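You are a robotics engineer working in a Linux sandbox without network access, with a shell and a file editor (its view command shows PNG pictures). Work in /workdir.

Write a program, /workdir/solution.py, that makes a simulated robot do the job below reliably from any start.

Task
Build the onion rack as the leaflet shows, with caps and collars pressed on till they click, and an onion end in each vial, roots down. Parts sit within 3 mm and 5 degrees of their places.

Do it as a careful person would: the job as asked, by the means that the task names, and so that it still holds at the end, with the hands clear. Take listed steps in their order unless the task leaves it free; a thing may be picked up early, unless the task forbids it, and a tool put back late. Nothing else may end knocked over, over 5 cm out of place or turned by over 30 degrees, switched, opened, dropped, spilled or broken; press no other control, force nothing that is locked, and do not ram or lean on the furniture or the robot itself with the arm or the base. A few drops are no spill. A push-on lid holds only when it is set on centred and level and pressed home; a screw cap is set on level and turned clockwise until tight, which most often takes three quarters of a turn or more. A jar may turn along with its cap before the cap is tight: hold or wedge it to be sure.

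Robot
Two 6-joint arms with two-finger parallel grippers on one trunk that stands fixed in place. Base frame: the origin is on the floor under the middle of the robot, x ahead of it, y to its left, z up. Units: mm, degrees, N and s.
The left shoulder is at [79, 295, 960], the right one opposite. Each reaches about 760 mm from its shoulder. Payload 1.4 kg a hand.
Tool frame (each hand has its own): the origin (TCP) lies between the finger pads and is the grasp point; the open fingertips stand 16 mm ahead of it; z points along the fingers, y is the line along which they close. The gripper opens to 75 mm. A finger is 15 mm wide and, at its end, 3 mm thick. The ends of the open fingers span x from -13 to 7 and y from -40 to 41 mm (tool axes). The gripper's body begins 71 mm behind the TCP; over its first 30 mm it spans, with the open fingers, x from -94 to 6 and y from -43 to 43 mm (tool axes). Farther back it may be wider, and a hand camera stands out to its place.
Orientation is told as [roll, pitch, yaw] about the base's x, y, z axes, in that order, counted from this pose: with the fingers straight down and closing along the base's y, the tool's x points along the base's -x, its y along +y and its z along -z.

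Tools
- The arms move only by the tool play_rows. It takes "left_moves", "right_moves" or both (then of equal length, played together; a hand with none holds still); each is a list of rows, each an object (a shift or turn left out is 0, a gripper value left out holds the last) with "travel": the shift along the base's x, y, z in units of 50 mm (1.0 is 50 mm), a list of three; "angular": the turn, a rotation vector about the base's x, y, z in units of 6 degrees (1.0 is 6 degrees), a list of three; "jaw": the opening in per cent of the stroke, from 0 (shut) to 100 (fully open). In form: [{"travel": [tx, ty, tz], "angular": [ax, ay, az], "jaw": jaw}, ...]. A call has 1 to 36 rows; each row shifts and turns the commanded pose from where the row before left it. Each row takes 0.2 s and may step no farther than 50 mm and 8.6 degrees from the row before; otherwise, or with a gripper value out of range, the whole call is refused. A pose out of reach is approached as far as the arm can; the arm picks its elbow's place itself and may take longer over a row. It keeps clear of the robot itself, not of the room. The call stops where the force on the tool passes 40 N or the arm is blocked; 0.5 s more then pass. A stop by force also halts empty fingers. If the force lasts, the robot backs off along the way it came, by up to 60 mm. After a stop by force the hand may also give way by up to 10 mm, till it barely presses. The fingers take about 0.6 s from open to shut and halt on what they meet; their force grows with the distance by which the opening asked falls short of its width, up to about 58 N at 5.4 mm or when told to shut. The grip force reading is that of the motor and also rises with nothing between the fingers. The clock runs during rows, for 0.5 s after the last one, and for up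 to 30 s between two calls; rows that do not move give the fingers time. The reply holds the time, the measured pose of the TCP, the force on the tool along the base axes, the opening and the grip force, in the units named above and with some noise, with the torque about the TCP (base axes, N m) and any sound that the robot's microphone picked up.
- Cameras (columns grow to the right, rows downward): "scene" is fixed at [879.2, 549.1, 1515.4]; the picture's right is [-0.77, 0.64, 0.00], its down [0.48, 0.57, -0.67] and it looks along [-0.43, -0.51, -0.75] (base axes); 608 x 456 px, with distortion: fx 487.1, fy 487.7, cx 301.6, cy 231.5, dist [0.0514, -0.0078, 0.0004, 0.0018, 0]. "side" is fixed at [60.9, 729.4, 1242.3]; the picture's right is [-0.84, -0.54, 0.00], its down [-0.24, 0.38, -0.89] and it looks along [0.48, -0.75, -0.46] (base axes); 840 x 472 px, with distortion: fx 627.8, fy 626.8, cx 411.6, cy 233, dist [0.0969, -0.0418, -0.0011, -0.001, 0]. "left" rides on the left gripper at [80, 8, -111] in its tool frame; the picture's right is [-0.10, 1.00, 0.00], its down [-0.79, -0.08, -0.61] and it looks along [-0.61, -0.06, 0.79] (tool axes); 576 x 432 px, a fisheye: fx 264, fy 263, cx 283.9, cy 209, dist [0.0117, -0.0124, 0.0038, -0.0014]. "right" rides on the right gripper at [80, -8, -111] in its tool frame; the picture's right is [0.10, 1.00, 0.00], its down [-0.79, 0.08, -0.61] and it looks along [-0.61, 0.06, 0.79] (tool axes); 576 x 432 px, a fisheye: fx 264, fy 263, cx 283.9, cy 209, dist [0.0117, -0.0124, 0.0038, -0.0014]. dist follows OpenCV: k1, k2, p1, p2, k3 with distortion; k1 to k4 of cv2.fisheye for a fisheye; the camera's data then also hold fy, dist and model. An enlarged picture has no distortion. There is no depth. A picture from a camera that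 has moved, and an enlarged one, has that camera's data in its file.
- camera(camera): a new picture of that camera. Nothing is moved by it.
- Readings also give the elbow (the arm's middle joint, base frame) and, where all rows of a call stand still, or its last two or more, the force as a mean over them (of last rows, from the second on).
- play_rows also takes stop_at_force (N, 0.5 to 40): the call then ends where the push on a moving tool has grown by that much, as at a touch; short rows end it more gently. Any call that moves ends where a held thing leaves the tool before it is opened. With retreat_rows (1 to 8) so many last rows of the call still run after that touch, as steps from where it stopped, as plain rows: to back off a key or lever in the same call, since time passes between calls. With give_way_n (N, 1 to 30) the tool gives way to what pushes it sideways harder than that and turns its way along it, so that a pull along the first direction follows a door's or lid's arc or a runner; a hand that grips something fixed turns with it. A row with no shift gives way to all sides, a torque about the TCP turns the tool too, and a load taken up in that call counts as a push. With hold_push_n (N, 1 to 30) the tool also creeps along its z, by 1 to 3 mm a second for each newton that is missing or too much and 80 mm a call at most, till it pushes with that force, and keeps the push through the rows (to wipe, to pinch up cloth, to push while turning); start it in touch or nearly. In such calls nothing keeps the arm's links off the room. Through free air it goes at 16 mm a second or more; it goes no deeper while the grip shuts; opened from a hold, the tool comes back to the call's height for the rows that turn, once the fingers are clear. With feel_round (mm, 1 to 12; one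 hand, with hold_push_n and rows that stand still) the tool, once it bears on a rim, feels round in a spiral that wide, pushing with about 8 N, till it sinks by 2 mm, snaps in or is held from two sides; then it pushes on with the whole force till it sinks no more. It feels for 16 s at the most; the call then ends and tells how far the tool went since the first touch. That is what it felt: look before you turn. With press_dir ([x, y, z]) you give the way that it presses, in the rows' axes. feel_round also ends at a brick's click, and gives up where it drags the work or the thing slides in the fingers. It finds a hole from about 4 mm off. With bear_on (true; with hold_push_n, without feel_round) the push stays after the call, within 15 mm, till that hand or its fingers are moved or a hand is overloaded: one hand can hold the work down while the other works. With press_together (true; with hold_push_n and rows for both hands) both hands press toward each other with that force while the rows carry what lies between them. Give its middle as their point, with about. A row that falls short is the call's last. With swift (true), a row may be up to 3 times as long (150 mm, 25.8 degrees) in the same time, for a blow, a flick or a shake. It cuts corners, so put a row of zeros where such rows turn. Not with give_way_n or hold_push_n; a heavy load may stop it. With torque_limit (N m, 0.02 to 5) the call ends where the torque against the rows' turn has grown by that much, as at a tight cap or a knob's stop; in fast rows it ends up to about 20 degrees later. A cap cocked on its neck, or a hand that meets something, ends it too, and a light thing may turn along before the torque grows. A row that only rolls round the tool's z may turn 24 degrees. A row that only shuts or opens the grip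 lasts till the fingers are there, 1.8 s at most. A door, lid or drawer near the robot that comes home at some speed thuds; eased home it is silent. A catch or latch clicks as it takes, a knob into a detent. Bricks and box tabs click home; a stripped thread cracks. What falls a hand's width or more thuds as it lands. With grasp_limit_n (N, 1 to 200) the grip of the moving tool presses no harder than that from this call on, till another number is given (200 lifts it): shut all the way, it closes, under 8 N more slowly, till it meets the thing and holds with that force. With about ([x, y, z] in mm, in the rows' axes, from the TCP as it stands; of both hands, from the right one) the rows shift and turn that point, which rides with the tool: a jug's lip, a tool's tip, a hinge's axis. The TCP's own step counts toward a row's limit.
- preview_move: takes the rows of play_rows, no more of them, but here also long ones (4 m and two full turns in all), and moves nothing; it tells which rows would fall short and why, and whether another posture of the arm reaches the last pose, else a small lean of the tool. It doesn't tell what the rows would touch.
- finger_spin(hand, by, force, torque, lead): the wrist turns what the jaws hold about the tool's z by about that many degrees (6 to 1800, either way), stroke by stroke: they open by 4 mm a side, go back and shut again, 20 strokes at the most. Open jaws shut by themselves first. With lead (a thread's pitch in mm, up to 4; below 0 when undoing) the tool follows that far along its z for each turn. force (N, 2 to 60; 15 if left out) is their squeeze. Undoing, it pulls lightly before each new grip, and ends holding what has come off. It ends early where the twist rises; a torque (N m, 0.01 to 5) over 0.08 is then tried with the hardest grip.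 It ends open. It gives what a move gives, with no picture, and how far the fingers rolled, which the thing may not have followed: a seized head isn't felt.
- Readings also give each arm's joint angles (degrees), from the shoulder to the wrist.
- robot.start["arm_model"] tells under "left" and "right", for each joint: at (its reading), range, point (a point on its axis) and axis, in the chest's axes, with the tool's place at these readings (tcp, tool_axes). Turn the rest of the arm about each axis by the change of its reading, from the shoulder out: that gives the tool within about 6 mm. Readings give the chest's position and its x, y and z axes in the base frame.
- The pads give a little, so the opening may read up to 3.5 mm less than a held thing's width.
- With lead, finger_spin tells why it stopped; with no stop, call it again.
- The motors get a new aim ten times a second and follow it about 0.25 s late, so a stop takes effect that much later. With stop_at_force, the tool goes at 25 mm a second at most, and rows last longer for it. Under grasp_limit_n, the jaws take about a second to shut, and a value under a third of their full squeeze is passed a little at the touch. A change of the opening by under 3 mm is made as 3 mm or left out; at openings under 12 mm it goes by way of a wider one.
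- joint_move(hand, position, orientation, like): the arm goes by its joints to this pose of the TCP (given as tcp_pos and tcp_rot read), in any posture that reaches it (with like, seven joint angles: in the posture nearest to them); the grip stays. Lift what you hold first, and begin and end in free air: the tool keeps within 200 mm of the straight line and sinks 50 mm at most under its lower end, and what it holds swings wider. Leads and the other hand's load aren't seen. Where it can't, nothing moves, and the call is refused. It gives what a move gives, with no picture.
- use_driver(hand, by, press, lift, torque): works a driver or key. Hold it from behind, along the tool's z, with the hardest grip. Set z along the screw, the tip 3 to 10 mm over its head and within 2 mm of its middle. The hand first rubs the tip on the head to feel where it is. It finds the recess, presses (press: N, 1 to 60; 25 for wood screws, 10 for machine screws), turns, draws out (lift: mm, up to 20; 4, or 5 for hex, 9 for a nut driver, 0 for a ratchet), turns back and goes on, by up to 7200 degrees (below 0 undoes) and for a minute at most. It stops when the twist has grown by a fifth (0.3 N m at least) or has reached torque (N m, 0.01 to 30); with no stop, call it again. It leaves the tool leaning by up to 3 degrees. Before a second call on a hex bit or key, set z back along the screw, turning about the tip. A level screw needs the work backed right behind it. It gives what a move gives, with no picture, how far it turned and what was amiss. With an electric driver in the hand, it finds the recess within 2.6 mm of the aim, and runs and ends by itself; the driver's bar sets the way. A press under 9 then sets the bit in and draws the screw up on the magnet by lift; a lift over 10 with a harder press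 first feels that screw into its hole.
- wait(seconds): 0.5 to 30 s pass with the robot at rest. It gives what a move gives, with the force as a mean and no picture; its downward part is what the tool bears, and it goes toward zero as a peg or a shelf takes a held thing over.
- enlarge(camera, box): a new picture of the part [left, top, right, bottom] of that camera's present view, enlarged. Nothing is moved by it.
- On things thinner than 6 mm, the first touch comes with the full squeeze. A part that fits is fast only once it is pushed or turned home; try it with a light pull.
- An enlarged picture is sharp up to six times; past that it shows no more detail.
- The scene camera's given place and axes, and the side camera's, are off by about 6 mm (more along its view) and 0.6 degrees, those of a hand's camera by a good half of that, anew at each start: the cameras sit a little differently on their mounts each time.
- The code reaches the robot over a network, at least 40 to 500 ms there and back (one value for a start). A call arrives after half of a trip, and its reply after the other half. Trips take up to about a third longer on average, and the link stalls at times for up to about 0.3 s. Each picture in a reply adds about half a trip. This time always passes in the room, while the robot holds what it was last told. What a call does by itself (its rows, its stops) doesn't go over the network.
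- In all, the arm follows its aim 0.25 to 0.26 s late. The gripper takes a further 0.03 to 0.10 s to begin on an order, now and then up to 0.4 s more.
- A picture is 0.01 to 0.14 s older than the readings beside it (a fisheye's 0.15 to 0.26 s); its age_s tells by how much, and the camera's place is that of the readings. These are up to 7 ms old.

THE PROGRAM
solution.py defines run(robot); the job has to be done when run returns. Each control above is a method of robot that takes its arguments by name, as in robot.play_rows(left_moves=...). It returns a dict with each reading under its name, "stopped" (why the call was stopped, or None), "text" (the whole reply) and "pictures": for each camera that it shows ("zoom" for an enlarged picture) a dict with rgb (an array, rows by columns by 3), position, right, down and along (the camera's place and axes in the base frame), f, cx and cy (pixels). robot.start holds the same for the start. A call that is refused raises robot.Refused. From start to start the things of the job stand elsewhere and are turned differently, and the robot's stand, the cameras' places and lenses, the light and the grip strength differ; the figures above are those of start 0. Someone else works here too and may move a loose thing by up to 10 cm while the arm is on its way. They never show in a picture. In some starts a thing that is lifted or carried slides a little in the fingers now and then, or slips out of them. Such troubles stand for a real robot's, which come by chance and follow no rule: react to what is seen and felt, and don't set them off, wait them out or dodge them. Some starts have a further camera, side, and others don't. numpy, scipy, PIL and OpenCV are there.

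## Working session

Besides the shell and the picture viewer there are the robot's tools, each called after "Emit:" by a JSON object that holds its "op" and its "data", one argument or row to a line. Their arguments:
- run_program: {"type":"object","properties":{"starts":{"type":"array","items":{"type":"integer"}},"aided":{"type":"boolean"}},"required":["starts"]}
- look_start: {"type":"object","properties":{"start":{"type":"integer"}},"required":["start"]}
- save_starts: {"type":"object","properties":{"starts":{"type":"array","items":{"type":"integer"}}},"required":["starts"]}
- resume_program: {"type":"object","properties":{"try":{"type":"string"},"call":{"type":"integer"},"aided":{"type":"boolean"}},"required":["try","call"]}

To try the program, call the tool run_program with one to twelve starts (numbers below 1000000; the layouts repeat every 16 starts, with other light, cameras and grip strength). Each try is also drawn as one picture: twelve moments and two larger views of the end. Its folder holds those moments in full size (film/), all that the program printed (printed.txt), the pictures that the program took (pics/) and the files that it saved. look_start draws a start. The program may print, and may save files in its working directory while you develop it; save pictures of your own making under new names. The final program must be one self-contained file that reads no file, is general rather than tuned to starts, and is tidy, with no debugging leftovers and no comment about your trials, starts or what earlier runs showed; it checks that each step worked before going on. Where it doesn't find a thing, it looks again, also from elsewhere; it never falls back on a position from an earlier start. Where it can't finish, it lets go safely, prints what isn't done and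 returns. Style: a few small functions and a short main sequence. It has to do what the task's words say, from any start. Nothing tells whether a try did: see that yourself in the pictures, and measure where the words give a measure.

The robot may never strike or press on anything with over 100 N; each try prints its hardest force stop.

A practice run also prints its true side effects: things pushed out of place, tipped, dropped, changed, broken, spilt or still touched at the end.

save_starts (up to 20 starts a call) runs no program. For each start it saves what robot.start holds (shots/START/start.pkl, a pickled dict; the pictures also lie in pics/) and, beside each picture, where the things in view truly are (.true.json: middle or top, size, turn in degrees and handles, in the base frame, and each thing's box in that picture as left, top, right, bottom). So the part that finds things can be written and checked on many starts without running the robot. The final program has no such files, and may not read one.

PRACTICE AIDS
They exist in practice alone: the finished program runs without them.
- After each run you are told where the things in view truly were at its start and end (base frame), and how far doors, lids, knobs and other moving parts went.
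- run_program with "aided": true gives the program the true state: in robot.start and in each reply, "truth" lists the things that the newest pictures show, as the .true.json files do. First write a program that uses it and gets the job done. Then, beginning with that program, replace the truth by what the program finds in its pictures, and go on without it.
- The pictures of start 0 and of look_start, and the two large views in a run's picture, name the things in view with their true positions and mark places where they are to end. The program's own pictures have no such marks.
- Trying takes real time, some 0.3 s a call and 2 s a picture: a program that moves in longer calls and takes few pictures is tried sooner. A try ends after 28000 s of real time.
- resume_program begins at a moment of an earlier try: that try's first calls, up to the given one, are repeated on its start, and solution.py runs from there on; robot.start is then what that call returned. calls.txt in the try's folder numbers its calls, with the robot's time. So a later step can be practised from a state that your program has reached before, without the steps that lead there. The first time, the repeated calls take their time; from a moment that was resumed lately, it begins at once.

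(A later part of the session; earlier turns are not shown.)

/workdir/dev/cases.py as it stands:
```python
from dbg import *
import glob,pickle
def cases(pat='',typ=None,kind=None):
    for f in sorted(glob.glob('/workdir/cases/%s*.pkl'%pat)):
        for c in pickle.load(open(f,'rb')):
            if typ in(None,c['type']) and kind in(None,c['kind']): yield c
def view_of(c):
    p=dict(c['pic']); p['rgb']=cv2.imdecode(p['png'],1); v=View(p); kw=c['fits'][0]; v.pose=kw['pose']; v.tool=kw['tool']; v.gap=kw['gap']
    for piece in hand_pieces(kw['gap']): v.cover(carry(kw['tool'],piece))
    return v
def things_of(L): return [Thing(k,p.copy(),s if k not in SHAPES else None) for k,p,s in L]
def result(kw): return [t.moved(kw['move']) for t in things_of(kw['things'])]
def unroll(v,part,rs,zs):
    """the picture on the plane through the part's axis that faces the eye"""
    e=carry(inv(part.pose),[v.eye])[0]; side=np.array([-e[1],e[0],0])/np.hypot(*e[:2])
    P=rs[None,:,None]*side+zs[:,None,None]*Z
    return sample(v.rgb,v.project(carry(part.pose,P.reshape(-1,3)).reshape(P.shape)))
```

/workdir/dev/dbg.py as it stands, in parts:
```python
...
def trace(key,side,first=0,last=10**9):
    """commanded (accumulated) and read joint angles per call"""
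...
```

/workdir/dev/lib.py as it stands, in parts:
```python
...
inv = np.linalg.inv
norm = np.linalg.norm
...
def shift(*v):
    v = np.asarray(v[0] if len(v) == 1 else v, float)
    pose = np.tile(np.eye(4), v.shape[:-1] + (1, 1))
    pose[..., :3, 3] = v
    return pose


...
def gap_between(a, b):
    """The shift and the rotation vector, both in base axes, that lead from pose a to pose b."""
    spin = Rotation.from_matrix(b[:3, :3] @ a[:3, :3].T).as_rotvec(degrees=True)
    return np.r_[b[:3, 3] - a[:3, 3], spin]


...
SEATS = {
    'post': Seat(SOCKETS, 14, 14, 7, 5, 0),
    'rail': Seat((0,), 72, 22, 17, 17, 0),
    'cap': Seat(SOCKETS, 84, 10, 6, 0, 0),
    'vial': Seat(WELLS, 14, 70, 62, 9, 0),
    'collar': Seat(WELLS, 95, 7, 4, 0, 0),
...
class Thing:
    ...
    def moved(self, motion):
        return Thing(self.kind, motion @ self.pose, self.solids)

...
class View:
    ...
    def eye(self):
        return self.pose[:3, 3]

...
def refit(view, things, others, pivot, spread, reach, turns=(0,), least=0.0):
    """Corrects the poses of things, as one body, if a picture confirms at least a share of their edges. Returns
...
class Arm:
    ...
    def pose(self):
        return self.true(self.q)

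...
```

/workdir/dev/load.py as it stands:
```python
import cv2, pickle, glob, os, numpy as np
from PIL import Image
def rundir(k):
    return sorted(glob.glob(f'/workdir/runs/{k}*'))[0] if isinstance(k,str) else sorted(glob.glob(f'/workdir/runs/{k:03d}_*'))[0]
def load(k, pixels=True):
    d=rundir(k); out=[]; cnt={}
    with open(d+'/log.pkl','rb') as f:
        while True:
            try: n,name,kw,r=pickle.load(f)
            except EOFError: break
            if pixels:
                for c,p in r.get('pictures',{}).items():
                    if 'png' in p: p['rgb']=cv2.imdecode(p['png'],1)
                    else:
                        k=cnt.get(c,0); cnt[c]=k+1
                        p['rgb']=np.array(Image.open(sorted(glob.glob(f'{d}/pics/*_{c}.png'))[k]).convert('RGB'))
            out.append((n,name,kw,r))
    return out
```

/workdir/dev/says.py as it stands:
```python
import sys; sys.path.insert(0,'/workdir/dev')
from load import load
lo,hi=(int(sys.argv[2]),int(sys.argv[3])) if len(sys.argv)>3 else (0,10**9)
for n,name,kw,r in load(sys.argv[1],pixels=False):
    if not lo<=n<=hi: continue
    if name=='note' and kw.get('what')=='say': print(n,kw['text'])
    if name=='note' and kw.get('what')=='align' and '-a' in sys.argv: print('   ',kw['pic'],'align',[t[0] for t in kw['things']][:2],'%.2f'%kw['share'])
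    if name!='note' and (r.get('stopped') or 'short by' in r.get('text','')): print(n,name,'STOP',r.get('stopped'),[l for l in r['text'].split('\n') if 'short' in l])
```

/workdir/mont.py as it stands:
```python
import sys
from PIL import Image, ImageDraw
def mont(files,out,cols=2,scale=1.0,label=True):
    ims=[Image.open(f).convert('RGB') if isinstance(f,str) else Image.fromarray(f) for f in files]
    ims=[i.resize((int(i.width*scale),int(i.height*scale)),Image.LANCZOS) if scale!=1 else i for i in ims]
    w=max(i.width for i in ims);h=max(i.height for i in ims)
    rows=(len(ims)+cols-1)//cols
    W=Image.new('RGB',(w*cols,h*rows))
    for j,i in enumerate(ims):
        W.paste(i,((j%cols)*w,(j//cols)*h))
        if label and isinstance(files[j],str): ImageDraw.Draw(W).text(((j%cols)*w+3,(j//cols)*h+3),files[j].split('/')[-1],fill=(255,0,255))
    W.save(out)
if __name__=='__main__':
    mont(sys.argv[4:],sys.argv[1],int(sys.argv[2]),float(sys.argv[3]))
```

View /tmp/m1.png

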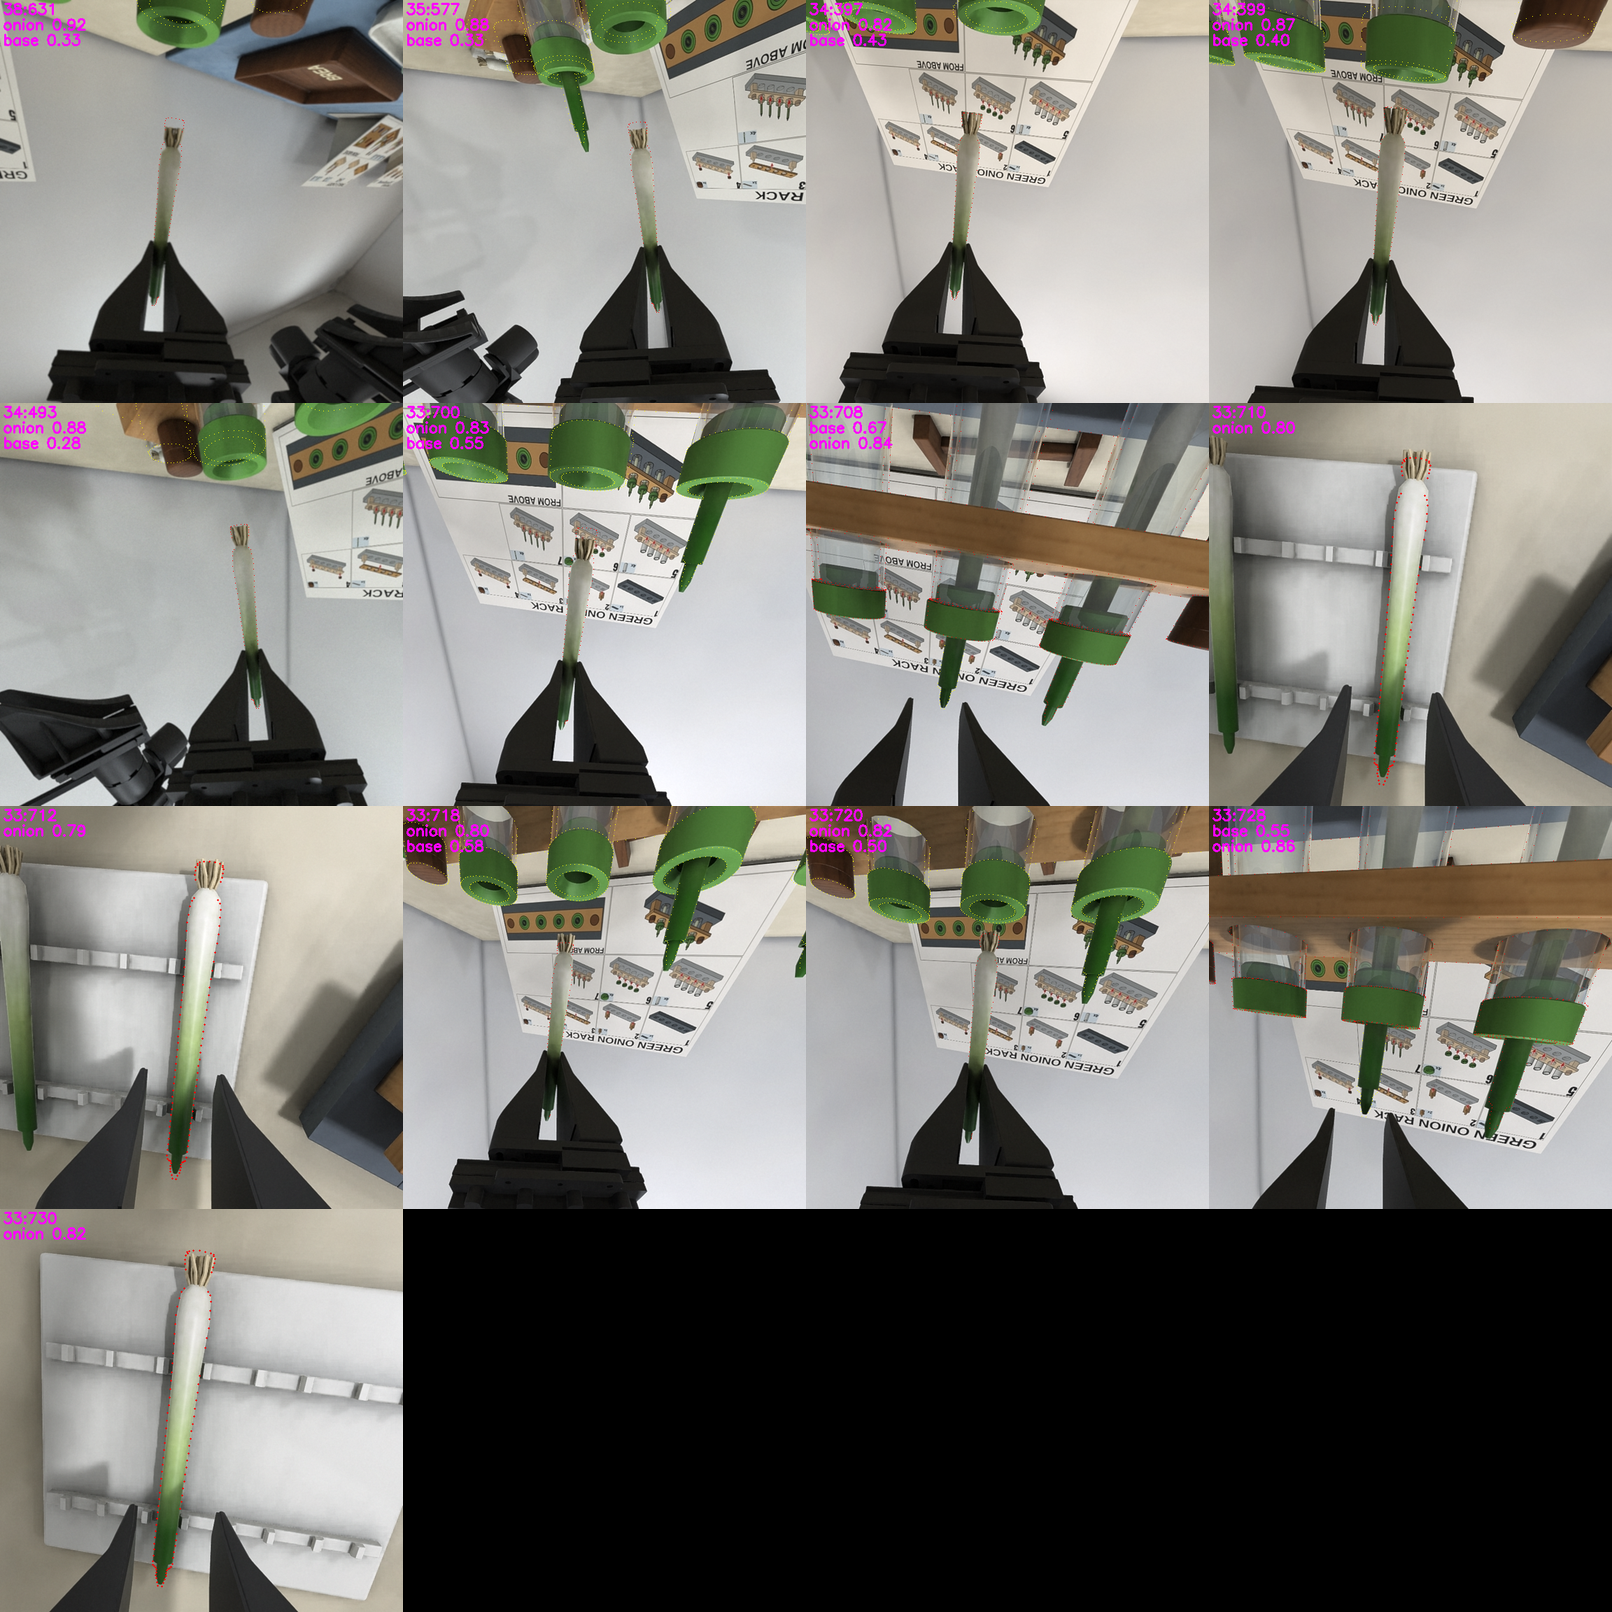

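```bash
cd /workdir/dev && export OMP_NUM_THREADS=1 OPENBLAS_NUM_THREADS=1 && cat > t31.py <<'EOF'
from load import load
import sys
lo,hi=int(sys.argv[2]),int(sys.argv[3])
for n,name,kw,r in load(sys.argv[1],False):
    if lo<=n<=hi and name=='play_rows':
        s='left' if 'left_moves' in kw else 'right'
        print(n,s[0],len(kw[s+'_moves']),r[s+'_tcp_pos'],r[s+'_tcp_rot'],r[s+'_joint angles'],r[s+'_ft_force'],str(r['stopped'] or '')[:50],'short' in r['text'])
EOF
python3 t31.py 017_start38 980 1004; python3 says.py 017_start34 208 224 | cut -c1-200;python3 says.py 017_start37 354 367 | cut -c1-200; python3 says.py 017_start35 279 292 | cut -c1-200
```

```text
980 r 10 [319.1, -64.0, 973.2] [-1.0, -26.5, 44.3] [42.6, 2.4, 0.0, 104.9, 46.2, 90.3, -1.5] [2.9, -0.4, -0.5]  False
982 r 13 [303.3, 113.2, 896.9] [-1.2, -34.7, -1.1] [66.1, 39.9, 0.0, 71.2, 55.2, 122.2, 63.6] [-1.6, -6.2, -1.1]  False
984 r 11 [412.3, -22.8, 907.8] [0.6, -6.1, -1.7] [36.0, 45.7, 0.0, 56.4, 72.7, 93.3, 37.6] [-3.8, -3.0, -0.4]  False
986 r 25 [368.4, -498.7, 810.8] [0.7, 4.4, -28.4] [-32.5, 43.1, 0.0, 85.5, 55.9, 89.6, -4.1] [0.3, -0.4, -0.2] stopped in row 25 (right hand): the arm was blocke False
987 r 15 [260.1, -377.6, 1001.0] [0.1, -1.8, 1.7] [-17.8, -5.0, 0.0, 104.3, 79.1, 89.3, -19.5] [3.5, -2.3, 1.5]  False
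988 l 17 [417.0, 75.2, 965.5] [0.0, -15.7, -12.8] [32.3, 29.3, 0.0, 70.2, 65.7, 95.2, 18.9] [-4.6, 3.8, -2.4]  False
990 l 14 [463.8, 307.8, 976.2] [-0.6, -21.1, -7.5] [-1.8, 19.3, 0.0, 82.9, 57.1, 86.1, -8.6] [5.0, -0.8, 1.6]  False
992 l 9 [345.9, 346.2, 946.1] [-1.8, 0.3, -2.3] [-8.5, 14.2, 0.0, 96.4, 70.0, 88.3, -10.9] [3.9, -0.4, -0.1]  False
994 l 13 [343.9, 135.1, 947.5] [-1.4, 2.2, -3.1] [26.1, 22.9, 0.0, 84.8, 73.9, 87.9, 23.0] [-4.5, 2.9, -2.1]  False
996 l 23 [208.6, -144.0, 902.0] [-0.8, -9.9, -101.2] [72.1, 49.1, 0.0, 51.5, 71.1, 84.5, -28.8] [-2.4, 5.2, -1.1]  False
998 l 10 [340.4, -196.6, 898.2] [0.4, -34.6, -96.6] [56.9, 55.2, 0.0, 45.3, 51.3, 69.1, -34.2] [-3.1, 3.3, -0.3]  False
1000 l 10 [243.2, -190.0, 970.9] [-0.9, -23.8, -71.8] [69.1, 53.1, 0.0, 29.7, 73.4, 88.0, -2.5] [-0.1, 1.9, -1.8]  False
1002 l 13 [172.8, -229.8, 905.7] [3.2, -28.9, -35.5] [81.8, 59.4, 0.0, 33.3, 68.8, 112.9, 43.4] [1.1, -3.5, 1.5]  True
1003 l 19 [414.3, 71.7, 962.7] [0.3, -16.5, -12.8] [33.1, 28.3, 0.0, 72.3, 63.9, 95.9, 19.5] [4.7, -4.3, 3.1]  False
210   CHECK vial 0.93 [ 0.2 -0.3  0.9 -0.4 -0.7 -0. ] true (array([ 0.6, -0.9,  0. ]), 1)
210 PLAN vial right final [388 252 782] -> [ 462 -226  754] cost 6.1 pitch 42>42 hold [-2.7 -4.6 89.9] t=311 cpu 0
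219   picked: moved [-1.2  4.4  1.1] share 0.66 gap 30.4 load [ 0.3  0.  -0.2] true (array([ 2.4, -5.9, -0.2]), 1)
221   sight load 0.62 [-6.8 -0.1 -0.4 -0.1 -1.7  0.1] rack 0.71 [-0.6 -0.2 -0.2] tilt 10 true (array([-5.1, -2.6,  5.7]), 10)
223 TROUBLE the vial cannot be put in as it now sits in the hand
223   sight load 0.72 [-6.8 -0.4 -1.1  0.1 -2.5 -0.1] rack 0.62 [0.1 0.6 0.2] tilt 10 true (array([-5.6, -4.2,  0.3]), 8)
356   CHECK vial 0.95 [ 0.1 -0.3  0.1 -0.4 -0.1  0. ] true (array([ 1.1,  0.1, -0. ]), 0)
356 PLAN vial left final [468 266 786] -> [565 -87 754] cost 6.0 pitch 42>42 hold [-5.3  0.9 89.9] t=658 cpu 0
364   picked: moved [ 0.2  1.2 -4.5] share 0.46 gap 30.8 load [-0.3  0.  -0.3] true (array([ 4.6, -3.1,  1.9]), 1)
366 TROUBLE the vial cannot be put in as it now sits in the hand
366   sight load 0.61 [-9.9 -1.5 12.1  0.7 -9.3 -0.5] rack 0.61 [-1.5  0.4  3.6] tilt 18 true (array([-2. ,  1.7,  1.8]), 8)
281   CHECK vial 0.97 [ 0.5 -0.2  0.6  0.4 -0.5 -0. ] true (array([ 1.,  0., -0.]), 0)
281 PLAN vial right final [359 282 784] -> [ 494 -206  753] cost 6.3 pitch 45>45 hold [-2.8 -4.9 89.7] t=605 cpu 0
289   picked: moved [3.6 2.8 4.5] share 0.86 gap 29.9 load [-4.4  0.  -3.2] true (array([-1.4, -2.8, -6. ]), 2)
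291 TROUBLE the vial cannot be put in as it now sits in the hand
291   sight load 0.66 [-3.7  1.4 -1.9  0.4  0.1 -0.4] rack 0.55 [ 1.6 -2.6 -0. ] tilt 9 true (array([-4.5, -0.5, -2.1]), 9)
```

View /workdir/runs/017_start38/film.png

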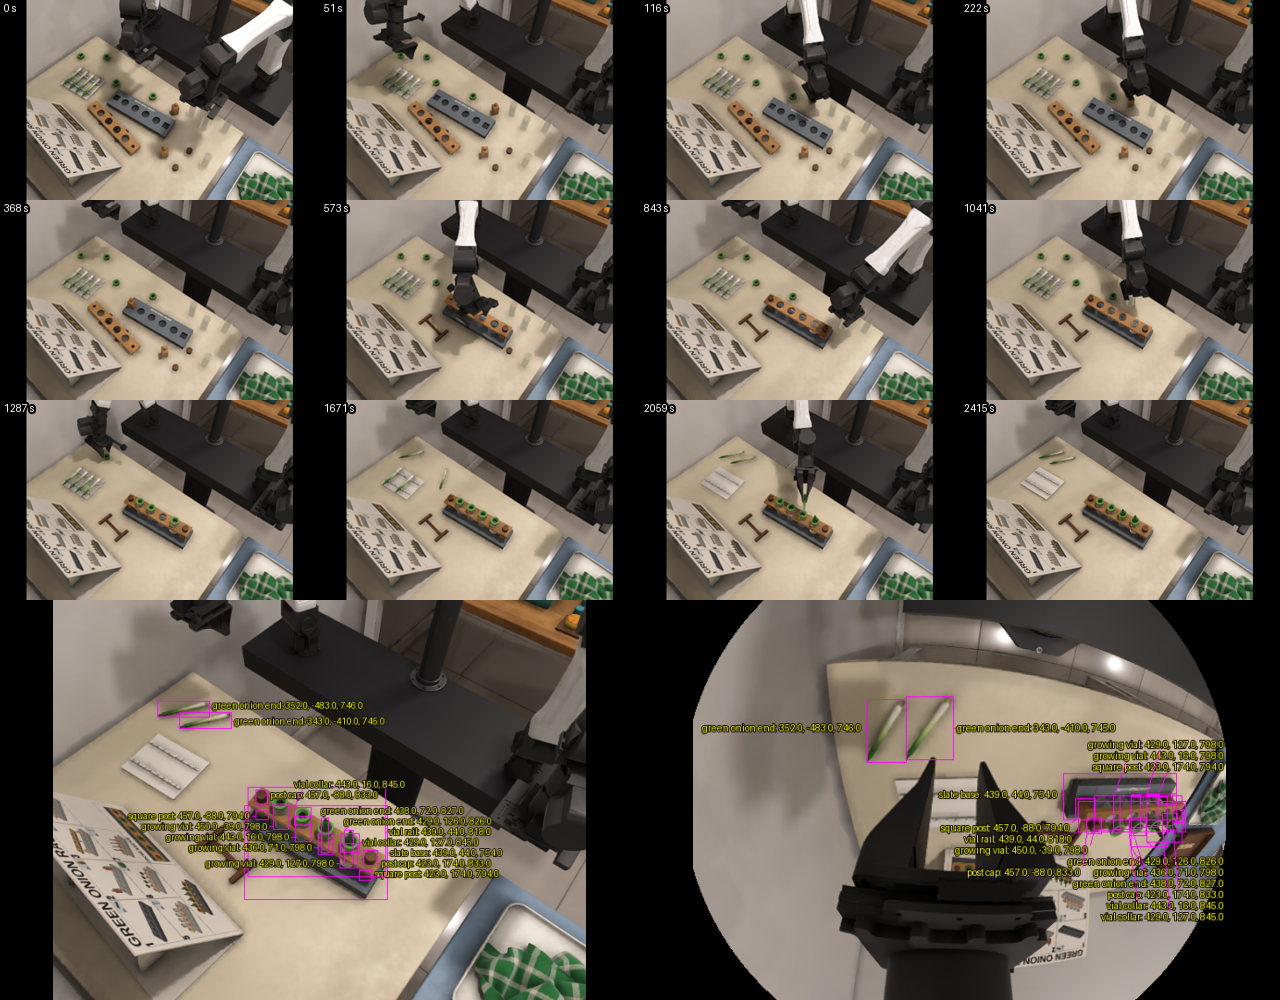

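```bash
cd /workdir/dev && export OMP_NUM_THREADS=1 OPENBLAS_NUM_THREADS=1 && cat > t32.py <<'EOF'
from dbg import *
for n,path,q,r,kw in trace('017_start38','right',986,986):
    if path is not None: print(path[-6:].round(1),q.round(1),r['text'][:200])
EOF
python3 t32.py; cat > bench_check.py <<'EOF'
from cases import *
import lib
from multiprocessing import Pool
def one(c):
    cv2.setNumThreads(1)
    F=c['fits']; v=view_of(c); rack=things_of(F[0]['things']); part=things_of(F[0]['others'])[0]; rel=inv(rack[0].pose)@part.pose
    s0=refit(v,rack,[part],F[0]['pivot'],F[0]['spread'],5,least=.4); part.pose=rack[0].pose@rel; seen=part.moved(np.eye(4))
    s=refit(v,[seen],rack,shift(part.pose[:3,3]),[0.5,0.5,4,2,2,0.5],10)
    return c['kind'],c['key'][-2:],c['n'],s0,s,gap_between(part.pose,seen.pose)
if __name__=='__main__':
    with Pool(2) as P: R=list(P.imap(one,cases(sys.argv[1],'check')))
    for kind in SEATS:
        K=[r for r in R if r[0]==kind]; E=np.array([r[5] for r in K])
        print(kind,len(K),'rack',np.percentile([r[3] for r in K],[0,50]),'part',np.sort([r[4] for r in K])[[0,1,len(K)//2]],'dz',np.sort(E[:,2])[[0,1,len(K)//2,-2,-1]],'xy',np.sort(norm(E[:,:2],axis=1))[-2:],'tilt',np.sort(norm(E[:,3:5],axis=1))[-2:])
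EOF
python3 bench_check.py 017
```

```text
[[-33.4  41.4  81.3  63.3   1.3  -4.3]
 [-33.4  42.9  83.2  59.8   1.3  -4.3]
 [-33.4  44.7  84.8  56.4   1.3  -4.3]
 [-33.4  45.5  85.4  55.    1.3  -4.3]
 [-33.4  45.5  85.4  55.    1.3  -4.3]
 [-33.4  45.5  85.4  55.    1.3  -4.3]] [-32.5  43.1  85.5  55.9   0.4  -4.1] clock: 2212.6
left_tcp_pos: [264.8, 375.5, 993.3]
left_tcp_rot: [-1.8, 0.3, -2.6]
left_ft_force: [0.4, 0.4, 0.2]
left_mean force: [1.82, -0.13, 0.38]
left_torque: [0.02, -0.02, 0.03]
left_finger_gap: 
post 16 rack [0.9  0.96] part [0.72 0.76 0.79] dz [-0.12  0.3   1.15  1.8   1.99] xy [1.28 1.46] tilt [1.  1.3]
rail 8 rack [0.45 0.75] part [0.29 0.83 0.86] dz [-10.66  -0.25   0.06   0.15   0.24] xy [0.64 0.65] tilt [0.27 1.88]
cap 13 rack [0.65 0.8 ] part [0.72 0.76 0.79] dz [-1.22 -1.04 -0.52  0.26  0.27] xy [1.24 1.55] tilt [1.82 1.97]
vial 24 rack [0.56 0.71] part [0.55 0.73 0.93] dz [-11.5   -0.97   0.45   1.04   1.22] xy [0.94 1.16] tilt [0.95 1.16]
collar 24 rack [0.65 0.8 ] part [0.72 0.72 0.76] dz [-1.14 -0.81  0.3   1.29  1.58] xy [1.12 1.12] tilt [1.12 1.51]
onion 19 rack [0.58 0.63] part [0.8  0.84 0.89] dz [-0.27 -0.09  0.78  2.54  3.19] xy [1.36 1.63] tilt [3.4  5.07]
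```

```bash
cd /workdir && ls && wc -l src/*
```

```text
__pycache__
build.sh
cases
dev
lib_truth.py
mont.py
old
pics
runs
shots
solution.py
src
start0
   95 src/1_geometry.py
  153 src/2_parts.py
  187 src/3_vision.py
  239 src/4_arm.py
  153 src/5_plan.py
  196 src/6_find.py
  137 src/7_survey.py
  194 src/8_handle.py
   80 src/9_job.py
 1434 total
```

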